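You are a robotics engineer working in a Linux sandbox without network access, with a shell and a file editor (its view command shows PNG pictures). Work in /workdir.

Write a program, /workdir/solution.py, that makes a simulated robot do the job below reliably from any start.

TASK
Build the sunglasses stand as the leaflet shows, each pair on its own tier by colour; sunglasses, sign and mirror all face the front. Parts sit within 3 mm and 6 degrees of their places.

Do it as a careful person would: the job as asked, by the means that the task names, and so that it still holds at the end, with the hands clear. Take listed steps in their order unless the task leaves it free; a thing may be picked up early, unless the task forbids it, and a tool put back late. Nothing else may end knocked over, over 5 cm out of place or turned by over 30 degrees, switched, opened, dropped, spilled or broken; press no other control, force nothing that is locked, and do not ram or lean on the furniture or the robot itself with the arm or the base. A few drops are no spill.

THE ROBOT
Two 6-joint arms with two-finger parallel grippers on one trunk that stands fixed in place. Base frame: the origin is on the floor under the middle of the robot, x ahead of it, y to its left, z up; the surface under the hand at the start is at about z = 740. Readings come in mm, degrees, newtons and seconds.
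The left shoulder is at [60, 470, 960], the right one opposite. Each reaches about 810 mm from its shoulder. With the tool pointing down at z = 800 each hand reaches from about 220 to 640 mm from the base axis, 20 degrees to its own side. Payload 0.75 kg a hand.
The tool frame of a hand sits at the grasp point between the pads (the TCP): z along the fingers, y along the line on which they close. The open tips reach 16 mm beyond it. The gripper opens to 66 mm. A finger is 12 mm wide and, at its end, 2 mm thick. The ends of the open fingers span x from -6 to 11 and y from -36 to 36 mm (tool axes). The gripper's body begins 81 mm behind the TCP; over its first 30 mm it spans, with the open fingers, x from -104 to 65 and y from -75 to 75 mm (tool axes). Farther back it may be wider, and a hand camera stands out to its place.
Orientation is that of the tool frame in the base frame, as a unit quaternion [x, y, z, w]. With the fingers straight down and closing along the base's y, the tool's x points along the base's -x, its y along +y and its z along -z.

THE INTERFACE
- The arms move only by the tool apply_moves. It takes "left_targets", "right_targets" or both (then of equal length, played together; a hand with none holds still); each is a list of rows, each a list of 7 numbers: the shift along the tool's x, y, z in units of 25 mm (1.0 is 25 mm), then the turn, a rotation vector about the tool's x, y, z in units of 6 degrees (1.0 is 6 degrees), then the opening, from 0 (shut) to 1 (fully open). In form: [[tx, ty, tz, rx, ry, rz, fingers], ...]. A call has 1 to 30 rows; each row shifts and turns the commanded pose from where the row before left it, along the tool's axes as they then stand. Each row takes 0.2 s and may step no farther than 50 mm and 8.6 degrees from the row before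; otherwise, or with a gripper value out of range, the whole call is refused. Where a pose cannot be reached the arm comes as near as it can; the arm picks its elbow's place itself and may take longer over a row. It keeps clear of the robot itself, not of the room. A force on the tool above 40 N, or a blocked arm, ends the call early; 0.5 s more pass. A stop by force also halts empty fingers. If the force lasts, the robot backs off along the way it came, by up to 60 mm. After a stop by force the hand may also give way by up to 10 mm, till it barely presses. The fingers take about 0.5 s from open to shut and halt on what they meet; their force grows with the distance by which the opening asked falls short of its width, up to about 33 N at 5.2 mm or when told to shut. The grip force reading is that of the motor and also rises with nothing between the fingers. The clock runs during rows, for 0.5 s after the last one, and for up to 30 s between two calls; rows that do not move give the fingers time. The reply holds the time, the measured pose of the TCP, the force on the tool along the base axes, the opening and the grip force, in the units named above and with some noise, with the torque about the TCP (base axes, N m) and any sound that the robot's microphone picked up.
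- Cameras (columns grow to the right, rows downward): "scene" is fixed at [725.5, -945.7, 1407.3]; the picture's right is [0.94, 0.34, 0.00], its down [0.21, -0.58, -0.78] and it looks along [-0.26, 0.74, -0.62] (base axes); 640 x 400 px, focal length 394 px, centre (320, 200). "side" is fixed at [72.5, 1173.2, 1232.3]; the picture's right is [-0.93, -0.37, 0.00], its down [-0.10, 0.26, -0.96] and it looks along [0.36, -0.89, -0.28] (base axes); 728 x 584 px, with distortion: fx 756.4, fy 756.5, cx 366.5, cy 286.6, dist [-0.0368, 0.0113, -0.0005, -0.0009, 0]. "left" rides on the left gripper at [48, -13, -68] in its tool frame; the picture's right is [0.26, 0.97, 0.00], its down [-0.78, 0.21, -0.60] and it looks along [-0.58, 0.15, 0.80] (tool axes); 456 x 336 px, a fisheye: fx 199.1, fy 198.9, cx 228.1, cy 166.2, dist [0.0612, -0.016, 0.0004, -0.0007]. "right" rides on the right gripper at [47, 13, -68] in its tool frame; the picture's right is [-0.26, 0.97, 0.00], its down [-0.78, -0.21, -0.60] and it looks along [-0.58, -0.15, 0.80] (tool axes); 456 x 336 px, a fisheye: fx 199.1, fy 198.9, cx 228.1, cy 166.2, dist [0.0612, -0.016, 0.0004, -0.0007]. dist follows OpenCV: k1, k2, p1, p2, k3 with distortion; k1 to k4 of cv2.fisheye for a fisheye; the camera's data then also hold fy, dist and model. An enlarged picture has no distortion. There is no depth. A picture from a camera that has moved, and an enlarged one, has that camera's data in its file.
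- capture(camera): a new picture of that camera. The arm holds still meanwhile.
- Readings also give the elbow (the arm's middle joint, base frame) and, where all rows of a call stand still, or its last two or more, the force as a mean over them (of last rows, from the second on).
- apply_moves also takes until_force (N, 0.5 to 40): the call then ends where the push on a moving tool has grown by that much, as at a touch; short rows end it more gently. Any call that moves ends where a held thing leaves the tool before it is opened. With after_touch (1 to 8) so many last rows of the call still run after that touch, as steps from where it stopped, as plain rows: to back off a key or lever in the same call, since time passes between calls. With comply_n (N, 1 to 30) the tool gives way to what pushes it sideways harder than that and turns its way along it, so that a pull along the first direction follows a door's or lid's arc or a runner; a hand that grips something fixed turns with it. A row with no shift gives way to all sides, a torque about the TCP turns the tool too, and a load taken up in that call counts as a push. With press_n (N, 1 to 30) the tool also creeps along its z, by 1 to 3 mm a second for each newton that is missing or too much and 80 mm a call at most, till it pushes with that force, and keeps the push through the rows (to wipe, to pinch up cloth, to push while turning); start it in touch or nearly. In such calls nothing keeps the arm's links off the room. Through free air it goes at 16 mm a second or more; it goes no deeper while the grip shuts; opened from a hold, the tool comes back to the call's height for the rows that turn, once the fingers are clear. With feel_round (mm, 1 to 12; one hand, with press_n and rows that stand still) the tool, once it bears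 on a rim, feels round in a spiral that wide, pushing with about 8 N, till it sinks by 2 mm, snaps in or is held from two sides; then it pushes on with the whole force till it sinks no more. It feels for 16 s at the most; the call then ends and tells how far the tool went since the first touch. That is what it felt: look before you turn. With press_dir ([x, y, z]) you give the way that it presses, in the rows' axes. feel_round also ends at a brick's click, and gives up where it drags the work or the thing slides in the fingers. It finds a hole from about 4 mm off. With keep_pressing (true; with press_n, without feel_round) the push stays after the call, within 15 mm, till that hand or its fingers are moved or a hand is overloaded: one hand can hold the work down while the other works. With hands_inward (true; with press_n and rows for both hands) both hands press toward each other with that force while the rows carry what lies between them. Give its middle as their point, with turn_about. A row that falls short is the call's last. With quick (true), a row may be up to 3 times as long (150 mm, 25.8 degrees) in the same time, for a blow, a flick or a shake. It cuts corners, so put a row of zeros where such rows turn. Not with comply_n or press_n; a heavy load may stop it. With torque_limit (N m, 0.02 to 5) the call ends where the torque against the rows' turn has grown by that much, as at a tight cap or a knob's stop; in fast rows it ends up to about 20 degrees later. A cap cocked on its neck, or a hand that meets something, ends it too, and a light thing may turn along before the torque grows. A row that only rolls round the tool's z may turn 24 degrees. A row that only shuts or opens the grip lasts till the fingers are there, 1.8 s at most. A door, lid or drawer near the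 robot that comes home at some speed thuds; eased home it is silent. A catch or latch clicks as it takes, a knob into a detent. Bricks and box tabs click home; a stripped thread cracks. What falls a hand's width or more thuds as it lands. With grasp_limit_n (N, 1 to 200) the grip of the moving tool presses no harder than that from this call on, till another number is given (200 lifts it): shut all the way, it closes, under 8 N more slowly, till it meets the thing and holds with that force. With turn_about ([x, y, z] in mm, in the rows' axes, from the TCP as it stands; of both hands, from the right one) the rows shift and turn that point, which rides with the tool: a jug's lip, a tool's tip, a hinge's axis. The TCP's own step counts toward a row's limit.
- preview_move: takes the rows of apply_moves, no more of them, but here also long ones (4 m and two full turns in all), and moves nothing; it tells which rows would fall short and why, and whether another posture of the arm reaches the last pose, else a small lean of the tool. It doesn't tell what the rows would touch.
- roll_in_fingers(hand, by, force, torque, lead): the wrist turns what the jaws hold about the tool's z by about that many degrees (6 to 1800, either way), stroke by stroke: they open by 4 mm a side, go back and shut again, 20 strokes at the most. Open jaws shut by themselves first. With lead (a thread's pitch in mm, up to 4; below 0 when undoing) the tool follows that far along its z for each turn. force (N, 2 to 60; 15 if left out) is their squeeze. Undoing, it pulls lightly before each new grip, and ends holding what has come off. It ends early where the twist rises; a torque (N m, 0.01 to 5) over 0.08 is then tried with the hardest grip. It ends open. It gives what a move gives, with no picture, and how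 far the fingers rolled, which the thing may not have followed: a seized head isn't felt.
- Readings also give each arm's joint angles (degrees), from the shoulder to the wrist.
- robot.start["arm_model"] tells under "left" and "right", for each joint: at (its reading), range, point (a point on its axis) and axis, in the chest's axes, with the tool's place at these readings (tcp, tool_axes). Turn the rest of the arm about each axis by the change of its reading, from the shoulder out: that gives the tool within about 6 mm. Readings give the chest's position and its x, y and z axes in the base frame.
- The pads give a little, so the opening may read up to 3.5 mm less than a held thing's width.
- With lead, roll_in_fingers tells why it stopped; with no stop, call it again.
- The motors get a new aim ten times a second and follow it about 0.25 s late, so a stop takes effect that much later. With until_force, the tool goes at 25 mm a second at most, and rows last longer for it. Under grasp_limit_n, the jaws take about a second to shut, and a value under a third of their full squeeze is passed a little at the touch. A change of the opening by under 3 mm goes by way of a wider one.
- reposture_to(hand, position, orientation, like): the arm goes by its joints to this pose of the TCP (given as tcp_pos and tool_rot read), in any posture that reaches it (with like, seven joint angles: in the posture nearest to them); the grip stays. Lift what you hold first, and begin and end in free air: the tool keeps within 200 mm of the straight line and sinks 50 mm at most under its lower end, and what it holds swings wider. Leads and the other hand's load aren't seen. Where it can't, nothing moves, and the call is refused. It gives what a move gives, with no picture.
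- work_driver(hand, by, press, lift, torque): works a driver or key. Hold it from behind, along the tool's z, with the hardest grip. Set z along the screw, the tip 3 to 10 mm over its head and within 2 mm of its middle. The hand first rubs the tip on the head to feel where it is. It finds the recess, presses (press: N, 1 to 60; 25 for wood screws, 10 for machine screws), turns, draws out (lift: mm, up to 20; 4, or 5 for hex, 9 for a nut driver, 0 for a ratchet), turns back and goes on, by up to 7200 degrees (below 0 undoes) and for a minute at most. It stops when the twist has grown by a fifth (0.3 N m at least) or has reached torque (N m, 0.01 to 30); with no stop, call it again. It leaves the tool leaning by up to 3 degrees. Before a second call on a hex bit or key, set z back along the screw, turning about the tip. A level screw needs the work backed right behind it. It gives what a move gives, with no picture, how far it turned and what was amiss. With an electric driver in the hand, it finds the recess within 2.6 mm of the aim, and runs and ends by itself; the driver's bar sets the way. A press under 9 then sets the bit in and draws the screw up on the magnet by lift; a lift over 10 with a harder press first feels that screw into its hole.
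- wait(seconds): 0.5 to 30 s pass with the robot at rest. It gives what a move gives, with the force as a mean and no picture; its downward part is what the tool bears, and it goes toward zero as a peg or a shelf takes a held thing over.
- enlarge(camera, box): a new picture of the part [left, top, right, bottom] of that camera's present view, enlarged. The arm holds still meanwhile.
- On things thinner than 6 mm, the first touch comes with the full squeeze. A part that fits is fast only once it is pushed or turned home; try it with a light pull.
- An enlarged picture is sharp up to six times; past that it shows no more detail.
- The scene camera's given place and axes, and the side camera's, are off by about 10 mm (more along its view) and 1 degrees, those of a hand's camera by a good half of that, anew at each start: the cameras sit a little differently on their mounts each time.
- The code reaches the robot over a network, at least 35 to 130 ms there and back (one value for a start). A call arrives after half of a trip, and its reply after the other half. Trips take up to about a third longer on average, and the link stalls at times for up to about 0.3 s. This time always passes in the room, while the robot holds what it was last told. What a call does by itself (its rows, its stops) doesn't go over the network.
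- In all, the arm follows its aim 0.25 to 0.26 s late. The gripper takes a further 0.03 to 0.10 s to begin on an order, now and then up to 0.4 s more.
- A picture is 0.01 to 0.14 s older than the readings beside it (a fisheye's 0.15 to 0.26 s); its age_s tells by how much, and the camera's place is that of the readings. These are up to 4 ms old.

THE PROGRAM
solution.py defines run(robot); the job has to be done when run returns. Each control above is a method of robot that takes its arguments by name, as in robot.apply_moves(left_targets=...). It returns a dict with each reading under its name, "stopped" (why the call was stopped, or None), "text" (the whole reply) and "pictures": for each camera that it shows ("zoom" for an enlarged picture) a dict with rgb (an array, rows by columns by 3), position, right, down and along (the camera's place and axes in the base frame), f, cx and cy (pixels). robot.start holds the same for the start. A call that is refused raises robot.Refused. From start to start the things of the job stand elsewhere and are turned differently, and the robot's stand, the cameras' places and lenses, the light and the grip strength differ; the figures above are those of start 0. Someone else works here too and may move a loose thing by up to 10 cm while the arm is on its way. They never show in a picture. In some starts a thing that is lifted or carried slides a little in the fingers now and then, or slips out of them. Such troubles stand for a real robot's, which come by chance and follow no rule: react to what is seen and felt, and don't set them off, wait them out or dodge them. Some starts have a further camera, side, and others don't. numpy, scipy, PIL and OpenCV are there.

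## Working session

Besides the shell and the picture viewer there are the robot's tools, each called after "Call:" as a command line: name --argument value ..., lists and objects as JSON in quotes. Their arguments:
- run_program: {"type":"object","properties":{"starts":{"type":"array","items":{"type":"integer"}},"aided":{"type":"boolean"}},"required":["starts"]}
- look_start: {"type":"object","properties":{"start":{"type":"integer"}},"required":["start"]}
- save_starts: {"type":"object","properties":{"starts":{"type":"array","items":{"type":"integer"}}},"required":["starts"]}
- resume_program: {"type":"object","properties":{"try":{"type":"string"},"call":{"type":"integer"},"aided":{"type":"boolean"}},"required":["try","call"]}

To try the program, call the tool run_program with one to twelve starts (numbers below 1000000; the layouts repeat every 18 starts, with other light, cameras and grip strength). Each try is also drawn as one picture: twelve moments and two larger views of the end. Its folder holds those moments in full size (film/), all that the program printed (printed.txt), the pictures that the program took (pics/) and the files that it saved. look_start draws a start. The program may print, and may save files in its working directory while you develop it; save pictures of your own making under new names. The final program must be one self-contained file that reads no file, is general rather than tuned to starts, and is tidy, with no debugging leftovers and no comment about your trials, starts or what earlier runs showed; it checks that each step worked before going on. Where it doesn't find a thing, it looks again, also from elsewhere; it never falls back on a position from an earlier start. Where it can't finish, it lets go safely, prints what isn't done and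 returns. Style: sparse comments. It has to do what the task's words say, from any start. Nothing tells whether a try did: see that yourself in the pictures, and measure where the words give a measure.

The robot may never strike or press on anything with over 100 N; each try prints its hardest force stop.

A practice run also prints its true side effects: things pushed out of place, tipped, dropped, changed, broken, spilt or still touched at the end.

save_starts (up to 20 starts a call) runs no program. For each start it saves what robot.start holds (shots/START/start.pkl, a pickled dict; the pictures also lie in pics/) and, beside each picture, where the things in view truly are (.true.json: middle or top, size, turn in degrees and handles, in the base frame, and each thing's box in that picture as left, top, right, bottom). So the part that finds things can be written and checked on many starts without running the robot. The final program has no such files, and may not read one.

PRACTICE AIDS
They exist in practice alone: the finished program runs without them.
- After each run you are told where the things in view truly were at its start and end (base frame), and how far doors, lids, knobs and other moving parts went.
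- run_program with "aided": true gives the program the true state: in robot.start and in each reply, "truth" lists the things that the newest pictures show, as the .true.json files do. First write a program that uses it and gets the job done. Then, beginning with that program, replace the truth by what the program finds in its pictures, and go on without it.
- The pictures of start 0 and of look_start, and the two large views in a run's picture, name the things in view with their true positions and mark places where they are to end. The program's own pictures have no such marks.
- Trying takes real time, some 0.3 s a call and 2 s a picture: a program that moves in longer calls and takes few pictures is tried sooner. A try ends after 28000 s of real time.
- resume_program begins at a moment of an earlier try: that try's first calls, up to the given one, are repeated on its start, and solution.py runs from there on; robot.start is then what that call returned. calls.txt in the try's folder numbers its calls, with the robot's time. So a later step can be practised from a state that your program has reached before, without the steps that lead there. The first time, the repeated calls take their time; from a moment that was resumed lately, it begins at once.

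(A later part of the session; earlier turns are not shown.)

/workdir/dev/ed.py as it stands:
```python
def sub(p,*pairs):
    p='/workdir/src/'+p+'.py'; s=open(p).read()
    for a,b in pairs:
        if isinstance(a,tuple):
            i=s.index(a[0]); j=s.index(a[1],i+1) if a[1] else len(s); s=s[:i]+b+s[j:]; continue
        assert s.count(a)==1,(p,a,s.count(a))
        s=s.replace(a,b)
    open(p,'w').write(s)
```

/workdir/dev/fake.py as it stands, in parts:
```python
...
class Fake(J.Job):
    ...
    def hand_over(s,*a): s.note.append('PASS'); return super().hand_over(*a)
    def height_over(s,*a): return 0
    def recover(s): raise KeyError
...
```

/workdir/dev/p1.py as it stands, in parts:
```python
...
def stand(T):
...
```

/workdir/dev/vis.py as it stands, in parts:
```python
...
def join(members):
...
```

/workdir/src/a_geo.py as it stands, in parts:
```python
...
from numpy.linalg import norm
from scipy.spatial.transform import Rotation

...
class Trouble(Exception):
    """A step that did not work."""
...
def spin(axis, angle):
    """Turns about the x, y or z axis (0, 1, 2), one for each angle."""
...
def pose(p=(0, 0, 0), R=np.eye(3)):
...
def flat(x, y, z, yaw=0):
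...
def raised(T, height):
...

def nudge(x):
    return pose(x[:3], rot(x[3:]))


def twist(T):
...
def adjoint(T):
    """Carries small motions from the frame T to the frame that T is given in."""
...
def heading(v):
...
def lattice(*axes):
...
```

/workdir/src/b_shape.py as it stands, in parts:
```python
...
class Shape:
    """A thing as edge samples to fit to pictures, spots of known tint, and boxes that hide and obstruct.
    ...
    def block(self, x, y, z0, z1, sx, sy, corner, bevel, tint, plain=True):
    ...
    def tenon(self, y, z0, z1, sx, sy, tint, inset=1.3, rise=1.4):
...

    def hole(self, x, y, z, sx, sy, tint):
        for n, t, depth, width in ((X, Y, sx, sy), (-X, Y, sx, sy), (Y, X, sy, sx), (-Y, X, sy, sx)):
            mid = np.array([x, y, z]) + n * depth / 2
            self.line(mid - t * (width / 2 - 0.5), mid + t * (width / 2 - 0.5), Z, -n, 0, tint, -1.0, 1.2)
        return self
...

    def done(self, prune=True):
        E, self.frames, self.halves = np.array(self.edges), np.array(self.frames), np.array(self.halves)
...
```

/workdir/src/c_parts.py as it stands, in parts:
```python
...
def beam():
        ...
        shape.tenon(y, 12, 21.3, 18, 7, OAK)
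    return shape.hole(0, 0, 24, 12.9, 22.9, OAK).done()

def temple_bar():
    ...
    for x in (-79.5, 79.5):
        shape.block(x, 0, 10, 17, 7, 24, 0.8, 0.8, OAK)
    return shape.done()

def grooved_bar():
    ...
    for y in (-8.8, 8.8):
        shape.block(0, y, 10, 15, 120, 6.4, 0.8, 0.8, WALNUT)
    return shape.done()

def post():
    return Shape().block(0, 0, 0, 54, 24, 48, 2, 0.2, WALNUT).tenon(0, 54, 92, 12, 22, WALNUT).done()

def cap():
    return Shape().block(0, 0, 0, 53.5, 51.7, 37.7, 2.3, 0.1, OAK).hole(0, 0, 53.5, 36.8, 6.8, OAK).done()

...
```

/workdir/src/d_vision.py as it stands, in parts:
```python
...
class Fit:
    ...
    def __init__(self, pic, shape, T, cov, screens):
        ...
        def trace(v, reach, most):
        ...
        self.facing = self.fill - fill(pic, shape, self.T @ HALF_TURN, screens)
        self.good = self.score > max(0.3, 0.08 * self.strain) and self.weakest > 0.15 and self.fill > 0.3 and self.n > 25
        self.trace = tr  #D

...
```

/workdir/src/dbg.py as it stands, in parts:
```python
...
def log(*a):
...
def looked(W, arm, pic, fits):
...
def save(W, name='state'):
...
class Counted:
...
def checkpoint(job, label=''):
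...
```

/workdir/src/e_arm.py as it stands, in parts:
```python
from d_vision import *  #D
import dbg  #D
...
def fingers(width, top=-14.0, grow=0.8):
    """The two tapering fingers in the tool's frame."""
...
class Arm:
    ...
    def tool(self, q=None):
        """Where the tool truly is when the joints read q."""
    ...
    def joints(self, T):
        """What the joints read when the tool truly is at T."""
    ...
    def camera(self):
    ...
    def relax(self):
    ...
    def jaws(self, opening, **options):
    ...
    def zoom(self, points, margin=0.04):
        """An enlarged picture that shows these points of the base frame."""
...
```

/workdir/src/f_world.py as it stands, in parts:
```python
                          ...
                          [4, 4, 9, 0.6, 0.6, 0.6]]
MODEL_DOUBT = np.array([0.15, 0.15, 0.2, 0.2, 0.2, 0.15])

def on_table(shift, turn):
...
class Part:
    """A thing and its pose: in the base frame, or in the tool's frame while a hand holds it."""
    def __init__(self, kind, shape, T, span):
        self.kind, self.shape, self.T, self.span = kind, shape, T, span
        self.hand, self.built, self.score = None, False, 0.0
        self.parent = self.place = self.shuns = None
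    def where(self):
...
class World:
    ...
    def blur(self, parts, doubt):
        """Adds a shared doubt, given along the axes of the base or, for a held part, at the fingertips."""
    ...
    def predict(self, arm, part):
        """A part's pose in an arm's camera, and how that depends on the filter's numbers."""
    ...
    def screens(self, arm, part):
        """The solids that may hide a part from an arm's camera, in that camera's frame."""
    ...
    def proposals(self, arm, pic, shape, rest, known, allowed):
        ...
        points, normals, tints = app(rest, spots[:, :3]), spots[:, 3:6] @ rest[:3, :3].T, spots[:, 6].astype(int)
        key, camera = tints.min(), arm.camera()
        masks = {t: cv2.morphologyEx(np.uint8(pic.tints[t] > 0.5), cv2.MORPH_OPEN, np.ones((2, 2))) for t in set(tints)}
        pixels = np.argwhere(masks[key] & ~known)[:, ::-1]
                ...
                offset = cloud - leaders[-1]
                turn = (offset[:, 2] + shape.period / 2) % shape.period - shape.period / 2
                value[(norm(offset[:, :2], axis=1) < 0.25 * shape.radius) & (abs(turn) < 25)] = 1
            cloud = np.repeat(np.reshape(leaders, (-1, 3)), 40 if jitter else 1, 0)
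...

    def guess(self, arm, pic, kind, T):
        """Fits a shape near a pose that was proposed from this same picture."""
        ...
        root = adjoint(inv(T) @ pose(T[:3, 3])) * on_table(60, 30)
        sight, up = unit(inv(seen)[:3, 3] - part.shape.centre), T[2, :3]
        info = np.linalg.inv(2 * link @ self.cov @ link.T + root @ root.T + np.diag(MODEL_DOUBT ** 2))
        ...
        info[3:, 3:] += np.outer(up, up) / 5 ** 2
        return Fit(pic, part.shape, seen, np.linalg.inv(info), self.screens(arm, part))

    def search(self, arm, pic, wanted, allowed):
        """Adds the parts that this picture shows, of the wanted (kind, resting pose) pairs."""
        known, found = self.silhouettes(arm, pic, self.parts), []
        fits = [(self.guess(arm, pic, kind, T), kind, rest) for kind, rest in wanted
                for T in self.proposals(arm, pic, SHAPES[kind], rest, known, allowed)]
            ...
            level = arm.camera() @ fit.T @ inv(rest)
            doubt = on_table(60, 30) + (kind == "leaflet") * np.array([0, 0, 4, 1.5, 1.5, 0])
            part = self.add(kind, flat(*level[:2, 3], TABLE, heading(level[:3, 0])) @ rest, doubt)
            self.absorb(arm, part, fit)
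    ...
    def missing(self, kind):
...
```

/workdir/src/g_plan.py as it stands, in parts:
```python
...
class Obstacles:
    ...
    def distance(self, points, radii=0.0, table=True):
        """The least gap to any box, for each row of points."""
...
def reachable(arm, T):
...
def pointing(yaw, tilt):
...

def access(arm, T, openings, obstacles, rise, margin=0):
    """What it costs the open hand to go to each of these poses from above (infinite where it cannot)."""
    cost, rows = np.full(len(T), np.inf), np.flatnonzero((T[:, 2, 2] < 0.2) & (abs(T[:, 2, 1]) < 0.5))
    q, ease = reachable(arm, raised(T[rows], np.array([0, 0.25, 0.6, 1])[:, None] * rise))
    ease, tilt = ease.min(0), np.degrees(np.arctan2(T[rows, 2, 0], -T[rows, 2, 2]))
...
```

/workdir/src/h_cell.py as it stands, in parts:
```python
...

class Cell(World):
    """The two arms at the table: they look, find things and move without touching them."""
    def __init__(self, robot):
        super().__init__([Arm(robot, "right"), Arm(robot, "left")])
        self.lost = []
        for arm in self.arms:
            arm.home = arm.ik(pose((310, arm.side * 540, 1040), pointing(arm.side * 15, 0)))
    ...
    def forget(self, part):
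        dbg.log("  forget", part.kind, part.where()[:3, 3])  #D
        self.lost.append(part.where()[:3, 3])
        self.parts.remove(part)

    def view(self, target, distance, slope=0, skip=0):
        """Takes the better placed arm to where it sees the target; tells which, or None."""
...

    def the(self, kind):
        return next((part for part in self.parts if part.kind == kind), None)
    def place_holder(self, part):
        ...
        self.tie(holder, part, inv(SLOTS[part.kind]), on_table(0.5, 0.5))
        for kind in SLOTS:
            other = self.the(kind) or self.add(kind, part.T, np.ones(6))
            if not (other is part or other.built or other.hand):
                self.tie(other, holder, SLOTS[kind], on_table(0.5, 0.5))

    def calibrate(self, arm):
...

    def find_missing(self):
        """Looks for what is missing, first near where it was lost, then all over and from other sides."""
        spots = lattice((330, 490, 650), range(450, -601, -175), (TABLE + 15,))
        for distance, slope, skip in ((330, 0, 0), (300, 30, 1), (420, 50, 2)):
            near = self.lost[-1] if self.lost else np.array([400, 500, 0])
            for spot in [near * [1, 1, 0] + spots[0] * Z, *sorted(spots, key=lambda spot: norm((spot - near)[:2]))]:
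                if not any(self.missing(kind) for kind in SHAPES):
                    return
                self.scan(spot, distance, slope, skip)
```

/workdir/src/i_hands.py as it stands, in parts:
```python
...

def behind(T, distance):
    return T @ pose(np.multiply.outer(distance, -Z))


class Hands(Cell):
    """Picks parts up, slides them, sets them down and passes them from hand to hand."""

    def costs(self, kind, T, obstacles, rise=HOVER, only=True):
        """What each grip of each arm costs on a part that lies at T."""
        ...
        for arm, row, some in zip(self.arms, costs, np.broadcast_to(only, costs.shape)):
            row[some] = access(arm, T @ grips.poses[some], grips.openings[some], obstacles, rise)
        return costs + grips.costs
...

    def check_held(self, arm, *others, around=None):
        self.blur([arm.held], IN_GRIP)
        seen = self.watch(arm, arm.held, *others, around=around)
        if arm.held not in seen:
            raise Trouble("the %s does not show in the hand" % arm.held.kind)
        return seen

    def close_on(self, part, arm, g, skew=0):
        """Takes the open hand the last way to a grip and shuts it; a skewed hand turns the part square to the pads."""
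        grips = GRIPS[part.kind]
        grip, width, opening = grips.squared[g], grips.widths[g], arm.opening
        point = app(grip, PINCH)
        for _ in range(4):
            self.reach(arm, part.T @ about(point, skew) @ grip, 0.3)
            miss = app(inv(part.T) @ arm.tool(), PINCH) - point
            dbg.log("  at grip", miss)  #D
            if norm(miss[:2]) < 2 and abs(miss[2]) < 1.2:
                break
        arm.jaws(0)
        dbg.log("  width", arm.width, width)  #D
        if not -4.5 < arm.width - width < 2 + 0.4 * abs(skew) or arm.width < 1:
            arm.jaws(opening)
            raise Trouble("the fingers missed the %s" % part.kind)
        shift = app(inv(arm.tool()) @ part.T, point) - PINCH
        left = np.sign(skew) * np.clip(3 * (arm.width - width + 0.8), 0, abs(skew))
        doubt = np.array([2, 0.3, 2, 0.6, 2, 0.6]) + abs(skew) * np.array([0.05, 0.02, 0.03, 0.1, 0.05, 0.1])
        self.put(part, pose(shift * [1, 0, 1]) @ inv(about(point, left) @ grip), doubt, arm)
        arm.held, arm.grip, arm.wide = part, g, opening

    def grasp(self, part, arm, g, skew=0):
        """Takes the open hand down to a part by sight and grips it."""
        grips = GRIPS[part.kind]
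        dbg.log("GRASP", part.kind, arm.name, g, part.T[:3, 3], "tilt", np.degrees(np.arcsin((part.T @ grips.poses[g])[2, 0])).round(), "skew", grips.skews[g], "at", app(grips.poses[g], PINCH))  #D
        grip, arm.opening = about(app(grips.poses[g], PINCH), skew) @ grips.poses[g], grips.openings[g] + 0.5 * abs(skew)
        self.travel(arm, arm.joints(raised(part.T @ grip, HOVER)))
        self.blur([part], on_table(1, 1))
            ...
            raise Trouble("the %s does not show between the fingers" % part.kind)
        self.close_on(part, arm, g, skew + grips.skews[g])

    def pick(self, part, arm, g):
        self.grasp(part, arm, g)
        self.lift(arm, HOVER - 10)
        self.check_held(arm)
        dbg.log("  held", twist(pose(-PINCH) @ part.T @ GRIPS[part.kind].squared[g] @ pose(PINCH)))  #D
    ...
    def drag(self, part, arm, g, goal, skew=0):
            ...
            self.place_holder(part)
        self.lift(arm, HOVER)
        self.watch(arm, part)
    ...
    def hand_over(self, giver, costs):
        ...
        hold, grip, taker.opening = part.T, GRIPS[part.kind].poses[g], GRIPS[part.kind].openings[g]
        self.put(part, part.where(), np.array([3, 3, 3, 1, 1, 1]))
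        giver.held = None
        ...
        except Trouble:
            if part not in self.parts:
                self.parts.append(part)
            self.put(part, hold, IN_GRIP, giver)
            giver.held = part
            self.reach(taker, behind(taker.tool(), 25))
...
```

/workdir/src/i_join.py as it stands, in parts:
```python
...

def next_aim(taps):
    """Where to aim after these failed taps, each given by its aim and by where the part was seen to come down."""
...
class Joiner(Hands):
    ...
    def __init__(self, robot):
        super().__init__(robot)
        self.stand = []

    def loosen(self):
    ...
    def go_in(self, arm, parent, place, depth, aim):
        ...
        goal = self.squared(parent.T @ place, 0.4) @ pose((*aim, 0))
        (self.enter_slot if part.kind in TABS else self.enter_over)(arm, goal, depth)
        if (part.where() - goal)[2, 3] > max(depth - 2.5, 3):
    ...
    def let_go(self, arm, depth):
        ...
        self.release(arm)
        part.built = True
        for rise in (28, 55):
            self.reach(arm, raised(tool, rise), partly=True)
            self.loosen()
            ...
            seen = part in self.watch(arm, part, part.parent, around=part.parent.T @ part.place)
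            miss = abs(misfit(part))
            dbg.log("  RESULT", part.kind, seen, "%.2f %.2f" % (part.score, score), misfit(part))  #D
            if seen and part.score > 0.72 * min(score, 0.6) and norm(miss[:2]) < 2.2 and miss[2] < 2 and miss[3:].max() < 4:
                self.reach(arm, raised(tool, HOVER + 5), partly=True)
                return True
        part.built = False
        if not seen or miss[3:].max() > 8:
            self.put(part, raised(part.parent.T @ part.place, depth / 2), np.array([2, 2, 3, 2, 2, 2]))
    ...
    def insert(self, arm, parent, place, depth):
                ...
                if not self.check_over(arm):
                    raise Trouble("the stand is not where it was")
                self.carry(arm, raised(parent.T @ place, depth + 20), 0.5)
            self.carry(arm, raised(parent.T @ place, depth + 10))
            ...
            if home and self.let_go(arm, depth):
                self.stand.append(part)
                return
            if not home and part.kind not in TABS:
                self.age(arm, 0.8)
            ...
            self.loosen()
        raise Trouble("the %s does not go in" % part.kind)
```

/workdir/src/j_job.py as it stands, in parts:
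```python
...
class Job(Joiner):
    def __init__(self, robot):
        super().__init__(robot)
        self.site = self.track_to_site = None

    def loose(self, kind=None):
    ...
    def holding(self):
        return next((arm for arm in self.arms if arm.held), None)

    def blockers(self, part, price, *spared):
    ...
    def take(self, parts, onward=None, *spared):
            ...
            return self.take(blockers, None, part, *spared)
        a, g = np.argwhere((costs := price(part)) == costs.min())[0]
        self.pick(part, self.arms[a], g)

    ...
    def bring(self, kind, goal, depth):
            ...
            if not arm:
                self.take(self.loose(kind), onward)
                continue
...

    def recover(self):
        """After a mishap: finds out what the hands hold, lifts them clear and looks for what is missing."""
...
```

```bash
cd /workdir; cp -r src bak_ctx7b; (cd dev; OMP_NUM_THREADS=1 nohup python fake.py "range(100,136)" > /tmp/p0.txt 2>&1 &); for r in 027_start99 021_start72 027_start91; do echo $r; grep -E 'forget|GRASP|SITE|found [a-z]|wider.*False' runs/$r/log.txt | awk '{a[NR]=$0} /forget/&&!f{f=NR} END{for(i=f-2;i<=f+2;i++)print substr(a[i],1,120)}'; done; grep -l forget runs/0[12]*/log.txt | tr '\n' ' '
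```

```text
027_start99
  58   found tbar[ 547. -392.] 0.68 cap[ 334. -311.] 0.70
  83   found yellow[295. 458.] 0.63
 278   forget temple bar [350.4 -53.9 739.7]
 278   found beam[354. -55.] 0.50
 290   found tbar[ 436. -277.] 0.64
021_start72
 102 GRASP teal sunglasses left 44 [350.6  71.2 740.1] tilt 0.0 skew 0 at [ 0.  0. 29.]
 137 GRASP plinth right 6 [ 436.1 -115.2  740. ] tilt 0.0 skew 0 at [ 0.  8. 30.]
 143   forget plinth [ 436.1 -115.2  740. ]
 146   found plinth[398. -59.] 0.68
 152 SITE [360. -20.] 69.60712684613884 355.4746221637165
027_start91
 315 GRASP grooved bar right 52 [ 730.7 -384.8  740. ] tilt 36.0 skew 0 at [0. 0. 9.]
 319   wider grooved bar False 0.43 419
 322   forget grooved bar [ 725.7 -394.3  740. ]
 328   found gbar[ 692. -464.] 0.71
 329 GRASP grooved bar right 45 [ 691.7 -464.5  740. ] tilt 27.0 skew 0 at [0. 0. 9.]
runs/012_start46/log.txt runs/013_start35/log.txt runs/014_start71/log.txt runs/018_start18/log.txt runs/019_start0/log.txt runs/019_start1/log.txt runs/021_start72/log.txt runs/021_start81/log.txt runs/027_start91/log.txt runs/027_start99/log.txt 
```

```bash
cd /workdir/dev; export OMP_NUM_THREADS=1; python - <<'E'
from ed import sub
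sub('a_geo',('from scipy.spatial.transform','from scipy.spatial import ConvexHull\nfrom scipy.spatial.transform'),
('''def nudge(x):''','''def behind(T, distance):
    return T @ pose(np.multiply.outer(distance, -Z))


def nudge(x):'''))
sub('b_shape',('def hole(self, x, y, z, sx, sy, tint):','def hole(self, x, y, z, sx, sy, tint, face=Z):'),
('0.5), Z, -n, 0, tint, -1.0, 1.2)','0.5), face, -n, 0, tint, -1.0, 1.2)'),
('''    def done(self''','''    def rests(self):
        """The poses in which the shape can lie on the plane z = 0 when it is not upright."""
        volumes, poses, downs = self.halves.prod(1), [], [-Z]
        middle = volumes @ self.frames[:, :3, 3] / volumes.sum()
        for down in ConvexHull(self.corners).equations[:, :3]:
            T = pose(R=Rotation.align_vectors(-Z, down)[0].as_matrix()) @ pose(-middle)
            points = app(T, self.corners)
            height = -points[:, 2].min()
            foot = cv2.convexHull(points[points[:, 2] < 0.8 - height, :2].astype(np.float32))
            if cv2.pointPolygonTest(foot, (0, 0), True) > 0.22 * height and (downs @ down).max() < 0.99:
                poses.append(raised(T, height))
                downs += [down, down * [-1, -1, 1] if self.period == 180 else down]
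        return poses

    def done(self'''))
sub('c_parts',('return shape.hole(0, 0, 24, 12.9, 22.9, OAK).done()','return shape.hole(0, 0, 24, 12.9, 22.9, OAK).hole(0, 0, 0, 12.9, 22.9, OAK, -Z).done()'),
('''7, 24, 0.8, 0.8, OAK)
    return shape.done()''','''7, 24, 0.8, 0.8, OAK)
    return shape.hole(0, 0, 0, 18.6, 7.6, OAK, -Z).done()'''),
('''6.4, 0.8, 0.8, WALNUT)
    return shape.done()''','''6.4, 0.8, 0.8, WALNUT)
    return shape.hole(0, 0, 0, 18.6, 7.6, WALNUT, -Z).done()'''),
('''    return Shape().block(0, 0, 0, 54, 24, 48, 2, 0.2, WALNUT).tenon(0, 54, 92, 12, 22, WALNUT).done()''','''    shape = Shape().block(0, 0, 0, 54, 24, 48, 2, 0.2, WALNUT).tenon(0, 54, 92, 12, 22, WALNUT)
    return shape.hole(0, 0, 0, 12.9, 22.9, WALNUT, -Z).done()'''),
('''    return Shape().block(0, 0, 0, 53.5, 51.7, 37.7, 2.3, 0.1, OAK).hole(0, 0, 53.5, 36.8, 6.8, OAK).done()''','''    shape = Shape().block(0, 0, 0, 53.5, 51.7, 37.7, 2.3, 0.1, OAK).hole(0, 0, 53.5, 36.8, 6.8, OAK)
    return shape.hole(0, 0, 0, 12.9, 22.9, OAK, -Z).done()'''))
sub('d_vision',('''        self.good = self.score > max(0.3, 0.08 * self.strain) and self.weakest > 0.15 and self.fill > 0.3 and self.n > 25
''','''        needed = max(0.38 if reach > 20 else 0.3, 0.08 * self.strain)
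        self.good = self.score > needed and self.weakest > 0.15 and self.fill > 0.3 and self.n > 25
'''))
sub('g_plan',('def access(arm, T, openings, obstacles, rise, margin=0):','def access(arm, T, openings, obstacles, rise, margin=0, away=raised):'),
('to go to each of these poses from above (infinite','to go to each of these poses, as a rule from above (infinite'),
('reachable(arm, raised(T[rows], np','reachable(arm, away(T[rows], np'))
sub('f_world',
('''                turn = (offset[:, 2] + shape.period / 2) % shape.period - shape.period / 2
''','''                turn = (offset[:, 2] + period / 2) % period - period / 2
'''),
('''        key, camera = tints.min(), arm.camera()
''','''        key, camera, period = tints.min(), arm.camera(), shape.period if abs(rest[2, 2]) > 0.99 else 360
'''),
(('    def guess(self','        sight, up ='),'''    def guess(self, arm, pic, kind, T, slack=0, known=None):
        """Fits a shape near a pose that was proposed from this same picture; slack lets it lie less flat."""
        part = Part(kind, SHAPES[kind], T, None)
        seen, link = self.predict(arm, part)
        root = adjoint(inv(T) @ pose(app(T, part.shape.centre))) * (on_table(60, 30) + slack)
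'''),
('np.linalg.inv(info), self.screens(arm, part))','np.linalg.inv(info), self.screens(arm, known or part))'),
('''    def search(self, arm, pic, wanted, allowed):''','''    def search(self, arm, pic, wanted, allowed, slack=0):'''),
('fits = [(self.guess(arm, pic, kind, T), kind','fits = [(self.guess(arm, pic, kind, T, slack), kind'),
('''            doubt = on_table(60, 30) + (kind == "leaflet") * np.array([0, 0, 4, 1.5, 1.5, 0])
''','''            doubt = on_table(60, 30) + (0.5 * PROPPED if kind == "leaflet" else slack)
'''),
('''MODEL_DOUBT = np''','''PROPPED = np.array([0, 0, 7, 5, 5, 0])
MODEL_DOUBT = np'''))
sub('h_cell',
('''        self.lost = []
''','''        self.lost, self.drawn, self.unsure = [], set(), []
'''),
('''SLID = ''','''RESTS = {kind: SHAPES[kind].rests() for kind in PINCHES if kind != "plinth"}
SLID = '''),
('''        self.lost.append(part.where()[:3, 3])
        self.parts.remove(part)
''','''        if part in self.parts:
            self.lost.append(part.where()[:3, 3])
            self.parts.remove(part)
        if part.hand:
            part.hand.held = None
'''),
(('    def view(self','    def the(self'),'''    def view(self, target, distance, slope=0, skip=0, arms=None):
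        """Takes the better placed arm to where it sees the target; tells which, or None."""
        obstacles = self.obstacles()
        options = [(cost + 15 * (arm.side * target[1] < 0) + 40 * bool(arm.held), arm, q) for arm in arms or self.arms
                   for cost, q in itertools.islice(viewpoints(arm, target, distance, obstacles, self.hand(arm), slope),
                                                   skip, skip + 1)]
        if not options:
            return None
        _, arm, q = min(options, key=lambda option: option[0])
        self.travel(arm, q)
        return arm

    def scan(self, target, distance=330, slope=0, skip=0, span=0.58):
        arm = self.view(target, distance, slope, skip)
        if arm:
            self.look(arm, frame(arm, target, span * distance))

    def discover(self, arm, pic):
        """Looks for missing parts: upright at first, and lying in any way once something has been lost."""
        wanted = [(kind, rest) for kind in SHAPES if self.missing(kind) and kind != "holder"
                  for rest in [pose((0, 0, HOLDER_TOP * (kind in SLOTS))), *RESTS.get(kind, []) * bool(self.lost)]]
        found = self.search(arm, pic, wanted, in_workspace, PROPPED * bool(self.lost))
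        for part in [part for part in found if part.kind in SLOTS and part.T[2, 2] > 0.9][:1]:
            self.place_holder(part)
        self.unsure += [part for part in found if self.lost and part.kind in RESTS]
        dbg.found(self, arm, pic, found)  #D

    def identify(self, part):
        """Looks closely, from several sides, which way up a part lies that may have fallen."""
        shape, size = part.shape, part.shape.high - part.shape.low
        flips = [pose(shape.centre, R) @ pose(-shape.centre) for R in Rotation.create_group("O").as_matrix()
                 if abs(abs(R @ size) - size).max() < 3]
        support = np.array([0.03 * (np.trace(flip) > 3.9) for flip in flips])
        for slope, skip in ((15, 0), (50, 1), (40, 4)):
            arm = self.view(app(part.T, shape.centre), 130 + shape.radius, slope, skip)
            if arm:
                pic = arm.zoom(app(part.T, shape.corners))
                self.age(arm)
                fit = self.track(arm, pic, part)
                dbg.looked(self, arm, pic, {part: fit})  #D
                fits = [self.guess(arm, pic, part.kind, part.T @ flip, 0.2 * PROPPED, part) for flip in flips]
                support += [fit.score * fit.fill for fit in fits]
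        dbg.log("IDENTIFY", part.kind, support.round(2).tolist(), (part.T @ flips[support.argmax()])[2])  #D
        self.tie(part, part, flips[support.argmax()], np.ones(6))
        if support.max() < 0.45:
            self.forget(part)

'''),
('''        for kind in SLOTS:
            other = self.the(kind) or self.add(kind, part.T, np.ones(6))
            if not (other is part or other.built or other.hand):
                self.tie(other, holder, SLOTS[kind], on_table(0.5, 0.5))
''','''        for kind in set(SLOTS) - {part.kind} - self.drawn:
            self.tie(self.the(kind) or self.add(kind, part.T, np.ones(6)), holder, SLOTS[kind], on_table(0.5, 0.5))
'''),
('''class Cell(World):''','''def in_workspace(xy):
    return (abs(xy - [540, -60]) < [340, 720]).all(1)


def frame(arm, target, half):
    """The corners of a square round the target that faces the arm's camera."""
    return target + half * lattice((-1, 1), (-1, 1), (0,)) @ arm.camera()[:3, :3].T


class Cell(World):'''),
(('    def find_missing(',None),'''    def find_missing(self):
        """Looks for what is missing, first near where it was lost, then all over and from other sides."""
        spots = lattice((330, 490, 650), range(450, -601, -175), (TABLE + 15,))
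        near = np.r_[self.lost[-1][:2] if self.lost else (400, 500), TABLE + 15]
        spots = sorted(spots, key=lambda spot: norm(spot - near))
        ways = ((330, 0, 0), (300, 40, 1), (420, 50, 2))
        looks = [(spot, *way) for some in ([near], spots[:4], spots[4:]) for way in ways for spot in some]
        for look in looks:
            while self.unsure:
                if (part := self.unsure.pop()) in self.parts and not (part.hand or part.built):
                    self.identify(part)
            if not any(self.missing(kind) for kind in SHAPES):
                return
            self.scan(*look)
'''))
sub('i_hands',(('def behind(','class Hands'),''),
('rise=HOVER, only=True):','rise=HOVER, only=True, away=raised):'),
('grips.openings[some], obstacles, rise)','grips.openings[some], obstacles, rise, 0, away)'),
(('    def check_held(','    def close_on('),'''    def check_held(self, arm, *others, around=None):
        part = arm.held
        self.blur([part], IN_GRIP)
        seen = self.watch(arm, part, *others, around=around)
        part.unseen = 0 if part in seen else part.unseen + 1
        if part.unseen:
            raise Trouble("the %s does not show in the hand" % part.kind)
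        return seen

    def sight(self, arm, part):
        if part not in self.watch(arm, part):
            if not part.built:
                self.forget(part)
            raise Trouble("the %s is not where it was" % part.kind)

'''),
(('    def grasp(','        dbg.log("GRASP'),'''    def grasp(self, part, arm, g, skew=0, away=raised):
        """Takes the open hand to a part by sight and grips it."""
        grips = GRIPS[part.kind]
'''),
(('        self.travel(arm, arm.joints(raised(part.T @ grip, HOVER)))','        self.close_on(part, arm, g, skew +'),'''        self.travel(arm, arm.joints(away(part.T @ grip, HOVER)))
        self.blur([part], on_table(1, 1))
        self.sight(arm, part)
        cost = access(arm, (part.T @ grip)[None], np.array([arm.opening]), self.obstacles(part), HOVER, -4, away)
        if np.isinf(cost[0]):
            raise Trouble("the %s has moved" % part.kind)
        self.reach(arm, away(part.T @ grip, 25))
        self.reach(arm, away(part.T @ grip, 5 + 0.4 * abs(grips.skews[g])))
        self.sight(arm, part)
'''),
('''        self.grasp(part, arm, g)
''','''        self.grasp(part, arm, g)
        self.drawn.add(part.kind)
'''),
(('        for _ in range(4):\n            self.carry(arm, pose(lead)','        self.lift(arm, HOVER)'),'''        try:
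            for _ in range(4):
                self.carry(arm, pose(lead) @ goal, 0.15, 0)
                miss = (goal - part.where())[:3, 3] * [1, 1, 0]
                lead += 0.8 * miss
                if norm(miss) < 4 or norm(lead) > 40:
                    break
        finally:
            arm.relax()
            self.release(arm)
            height = TABLE + HOLDER_TOP * (part.kind in SLOTS)
            self.put(part, flat(*part.T[:2, 3], height, heading(part.T[:3, 0])), on_table(4, 4))
            if part.kind in SLOTS:
                self.place_holder(part)
'''),
('np.array([3, 3, 3, 1, 1, 1]))','np.array([5, 5, 5, 2, 2, 2]))'),
('''            if part not in self.parts:
                self.parts.append(part)
''','''            if part not in self.parts:
                self.parts.append(part)
                self.lost.pop()
'''))
sub('f_world',('self.hand, self.built, self.score = None, False, 0.0','self.hand, self.built, self.score, self.unseen = None, False, 0.0, 0'))
sub('i_join',
('''def next_aim(''','''def seated(part, depth):
    """Sunglasses lie loose in their groove; the other parts are guided once they are well in."""
    miss = abs(misfit(part))
    if "sunglasses" in part.kind:
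        return norm(miss[:2]) < 1.7 and miss[2] < 2.8 and miss[3:].max() < 4
    return norm(miss[:2]) < 3.5 and miss[2] < min(0.4 * depth, 5) and miss[3:].max() < 6


def next_aim('''),
('''    def height_over(''','''    def lay_on(self, arm):
        """Nothing guides sunglasses, so they are brought by sight to just over their place; tells whether they are."""
        part = arm.held
        for _ in range(3):
            for _ in range(5):
                miss = self.carry(arm, raised(part.parent.T @ part.place, 1.6))
                if norm(miss[:2]) < 0.65 and abs(miss[2]) < 1:
                    break
            self.check_held(arm, part.parent, around=part.parent.T @ part.place)
            miss = misfit(part)
            dbg.log("  lay", miss)  #D
            if norm(miss[:2]) < 0.9 and miss[2] < 3:
                break
        return norm(miss[:2]) < 1.4 and miss[2] < 3.5

    def height_over('''),
('''        (self.enter_slot if''','''        if "sunglasses" in part.kind:
            self.lower(arm, goal, (10, 6.5))
            return self.lay_on(arm)
        (self.enter_slot if'''),
('''            miss = abs(misfit(part))
            dbg.log("  RESULT"''','''            dbg.log("  RESULT"'''),
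('''and norm(miss[:2]) < 2.2 and miss[2] < 2 and miss[3:].max() < 4:''','''and seated(part, depth):'''),
('''        part.built = True
        for rise''','''        part.built = True
        self.stand.append(part)
        for rise'''),
('''        part.built = False
        if not seen or miss[3:].max() > 8:''','''        self.stand.pop().built = False
        if not seen or abs(misfit(part)[3:]).max() > 8:'''),
('''                self.stand.append(part)
                return
''','''                return
'''),
('''                    raise Trouble("the stand is not where it was")
''','''                    self.astray = True
                    raise Trouble("the stand is not where it was")
'''),
('        self.stand = []\n','        self.stand, self.astray = [], False\n'),
('''        raise Trouble("the %s does not go in" % part.kind)
''','''        raise Trouble("the %s does not go in" % part.kind)

    def inspect(self, part):
        """Looks at a part of the stand with each hand; tells whether it showed."""
        seen = False
        self.blur([part], on_table(2, 1))
        for arm in self.arms:
            if self.view(app(part.T, 25 * Z), 210, 60, 0, [arm]):
                seen |= part in self.watch(arm, part, part.parent)
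        dbg.log("INSPECT", part.kind, seen, misfit(part))  #D
        return seen

    def reseat(self, part):
        """Grips sunglasses that have crept, from the side if there is a tier above, and lays them anew."""
        grips = GRIPS[part.kind]
        costs = self.costs(part.kind, part.T, self.obstacles(part), only=grips.widths > 5, away=behind)
        if np.isinf(costs.min()):
            raise Trouble("the %s cannot be set right" % part.kind)
        a, g = np.argwhere(costs == costs.min())[0]
        dbg.log("RESEAT", part.kind, costs.min())  #D
        arm = self.arms[a]
        self.grasp(part, arm, g, away=behind)
        try:
            self.check_held(arm, part.parent)
            self.lay_on(arm)
        finally:
            self.release(arm)
            self.reach(arm, behind(arm.tool(), HOVER), 0.3, partly=True)
        self.watch(arm, part, part.parent)

    def find_stand(self):
        """Finds the plinth afresh, should it have been moved, and with it all that stands on it."""
        plinth, parts = self.stand[0], self.parts
        for skip in range(3):
            if not (arm := self.view(plinth.T[:3, 3], 380, 25 * skip, skip)):
                continue
            pic = arm.zoom(frame(arm, plinth.T[:3, 3], 210))
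            self.age(arm)
            self.parts = [part for part in parts if not part.built]
            found = self.search(arm, pic, [("plinth", np.eye(4))], in_workspace)
            self.parts = parts
            if found:
                dbg.log("STAND", twist(inv(plinth.T) @ found[0].T))  #D
                self.tie(plinth, found[0], np.eye(4), np.zeros(6))
                for part in self.stand[1:]:
                    self.tie(part, part.parent, part.place, play_of(part))
                return
        self.blur(self.stand, on_table(10, 4))
        self.scan(plinth.T[:3, 3], 300, 50)
'''))
sub('j_job',
('''        self.site = self.track_to_site = None
''','''        self.site, self.setbacks = None, 0
'''),
('''        return next((arm for arm in self.arms if arm.held), None)
''','''        """The arm that holds a part, if any; the sign and the mirror, which cannot be set down, come last."""
        return min((arm for arm in self.arms if arm.held), key=lambda arm: arm.held.kind in SLOTS, default=None)
'''),
('''        a, g = np.argwhere((costs := price(part)) == costs.min())[0]
''','''        costs = price(part) + 8 * self.setbacks * RNG.random(len(GRIPS[part.kind].costs))
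        a, g = np.argwhere(costs == costs.min())[0]
'''),
('self.take(self.loose(kind), onward)','self.take([part for part in self.loose(kind) if part.parent] or self.loose(kind), onward)'),
(('    def recover(',None),'''    def review(self):
        """Sunglasses may creep while the stand grows, so each pair is looked at once more and set right."""
        for part in [part for part in self.stand[::-1] if "sunglasses" in part.kind]:
            for attempt in range(4):
                if not self.inspect(part):
                    raise Trouble("the %s do not show on the stand" % part.kind)
                if seated(part, 5):
                    break
                if attempt == 3:
                    raise Trouble("the %s do not lie right" % part.kind)
                self.reseat(part)

    def put_away(self, arm):
        """Lets go, just over a free spot, of a part that is not sure to be held as thought."""
        part = arm.held
        spots = lattice(range(320, 620, 20), range(-660, 500, 20), (TABLE + 20,))
        hang = max(app(pose(R=pointing(0, 0)) @ part.T, part.shape.corners)[:, 2].min() * -1, 20) + 12
        T = pose(spots + (hang - 20) * Z, pointing(heading(spots - arm.shoulder), 0))
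        room = self.obstacles().distance(spots[:, None] + 60 * spin(2, np.arange(0, 360, 45))[:, :, 0], table=False)
        cost = np.where(reachable(arm, T)[1] > 8, 0.02 * norm((T - arm.tool())[:, :2, 3], axis=1) - room, np.inf)
        self.travel(arm, arm.joints(raised(T[cost.argmin()], 60)))
        self.reach(arm, T[cost.argmin()], 0.3)
        self.forget(part)
        arm.jaws(OPEN)
        self.lift(arm, 80)

    def recover(self):
        """After a mishap: finds out what the hands hold, lifts them clear and looks for what is missing."""
        for arm in self.arms:
            if arm.held:
                arm.jaws(0)
                if arm.width < 1:
                    self.forget(arm.held)
            if self.obstacles().clearance(arm, arm.q[None], self.hand(arm))[0] < 25:
                self.back_off(arm)
            if arm.held and (arm.held.unseen > 1 or self.setbacks % 3 == 0 and arm.held.kind not in SLOTS):
                self.put_away(arm)
        if self.astray:
            self.find_stand()
            self.astray, self.site = False, self.stand[0].T
        self.find_missing()

    def back_off(self, arm):
        """Draws the hand away by the clearer way: straight up or, if it is empty, along the fingers."""
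        def gap(away):
            q = arm.joints(away(arm.tool(), np.array([8, 16, 28, 45])))
            return self.obstacles().clearance(arm, q, self.hand(arm)).sum()
        away = raised if arm.held else max(raised, behind, key=gap)
        self.reach(arm, away(arm.tool(), 45), 0.3, partly=True)

    def assemble(self):
        if not self.stand:
            self.turn_holder()
            self.lay_plinth()
        for part in self.cut_off() if len(self.stand) == 1 else ():
            self.set_aside([part])
        for step in STEPS[len(self.stand):]:
            self.add_part(*step)
            self.setbacks = 0
        dbg.checkpoint(self, "review")  #D
        self.review()

    def build(self):
        dbg.checkpoint(self, "start")  #D
        while self.setbacks < 8:
            try:
                if self.setbacks:
                    self.recover()
                if lacking := [kind for kind in PINCHES if self.missing(kind)]:
                    return "not found: " + ", ".join(lacking)
                return self.assemble()
            except Trouble as trouble:
                dbg.log("TROUBLE", trouble)  #D
                self.setbacks, reason = self.setbacks + 1, str(trouble)
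                print(reason)  #D
        return reason

    def withdraw(self):
        for arm in self.arms:
            try:
                if arm.held:
                    self.put_away(arm)
                if self.obstacles().clearance(arm, arm.q[None], self.hand(arm))[0] < 25:
                    self.back_off(arm)
                self.travel(arm, arm.home, False)
            except Trouble as trouble:
                print("While withdrawing:", trouble)


def run(robot):
    robot = dbg.Counted(robot)  #D
    job = Job(robot)
    try:
        job.survey()
        dbg.save(job, "survey")  #D
        reason = job.build()
        job.withdraw()
    finally:  #D
        dbg.save(job)  #D
    if reason:
        print("Not done (%s). Still to fit: %s." % (reason, ", ".join(step[0] for step in STEPS[len(job.stand):]) or "none"))
'''))
E
cat > u9.py <<'E'
from off import *
import h_cell
for k,R in h_cell.RESTS.items(): print(k,[(T[2,:3].round(2).tolist(),round(T[2,3])) for T in R])
E
python u9.py; cat /tmp/p0.txt | awk '/FAIL|Error|File/{print substr($0,1,300);next}{printf "%s ",$1}'
```

```text
beam [([-1.0, 0.0, 0.0], 14), ([-0.0, 0.0, -1.0], 24)]
temple bar [([0.0, 1.0, 0.0], 12), ([-0.0, 0.0, -1.0], 17)]
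grooved bar [([0.0, 1.0, 0.0], 12), ([-0.0, 0.0, -1.0], 15)]
post [([-1.0, 0.0, 0.0], 12), ([0.0, 1.0, 0.0], 24)]
cap [([0.0, 1.0, 0.0], 19), ([-1.0, 0.0, 0.0], 26), ([-0.0, 0.0, -1.0], 54)]
sign [([0.0, 1.0, 0.0], 3), ([0.0, -1.0, 0.0], 3)]
mirror [([-0.0, 1.0, -0.01], 3), ([-0.0, -1.0, -0.01], 3)]
yellow sunglasses [([-0.0, 1.0, 0.04], 2), ([0.0, -0.05, -1.0], 41)]
teal sunglasses [([0.0, 1.0, 0.04], 2), ([0.0, -0.04, -1.0], 40)]
pink sunglasses [([-0.0, 1.0, 0.04], 2), ([0.0, -0.07, -1.0], 44)]
100 101 102 
```

```bash
cd /workdir; ls; wc -l src/*.py; cat /tmp/p0.txt | cut -c1-200 | tail -50; ps aux | grep python | head
```

```text
bak_ctx5
bak_ctx6
bak_ctx7a
bak_ctx7b
dev
pics
runs
shots
solution.py
src
start0
v
   105 src/a_geo.py
   162 src/b_shape.py
   114 src/c_parts.py
   239 src/d_vision.py
    58 src/dbg.py
   225 src/e_arm.py
   231 src/f_world.py
   197 src/g_plan.py
   208 src/h_cell.py
   191 src/i_hands.py
   252 src/i_join.py
   364 src/j_job.py
  2346 total
100 cpu 34 robot 878 picks 21 [348. -62.]  (poR0) plR0 siL27 beR0 tbR0 gbR0 yeL9 poR0 beR0 tbR0 gbR0 teL9 poR-18 beR9 tbR27 (gbL-45s) gbL18 piL18 poL36 caR18 miL54
101 cpu 44 robot 1072 picks 26 [342.  -8.]  (poL0) (teL0) (poR0) (poR0) plL36 siL18 beR0 tbR27 gbR0 yeL9 poL0 beR9 (tbR36) tbR36 gbR0 teL18 poR9 beR18 tbR27 PASS tbL36 (gbR45) gbR0 piL-36 poR18 caR36 
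102 cpu 32 robot 907 picks 22 [348.  40.]  (teL0) plL0 siL0 beR0 tbR0 gbR9 yeL0 poL0 beR18 tbR0 (gbR36s) gbR18 teL0 poR27 beR27 tbR-18 (gbR-45) gbR27 piL-9 poR45 caR36 miL27
103 cpu 36 robot 885 picks 20 [342. -20.]  (poR0) plR9 siL0 beR0 tbR0 gbR0 yeL0 poR0 beR0 tbR0 gbR9 teL0 poL18 beR9 tbR18 gbR36 piL9 poR45 caR36 miL54
agent     5318  0.0  0.0   4320  2676 ?        S    18:00   0:00 grep python
```

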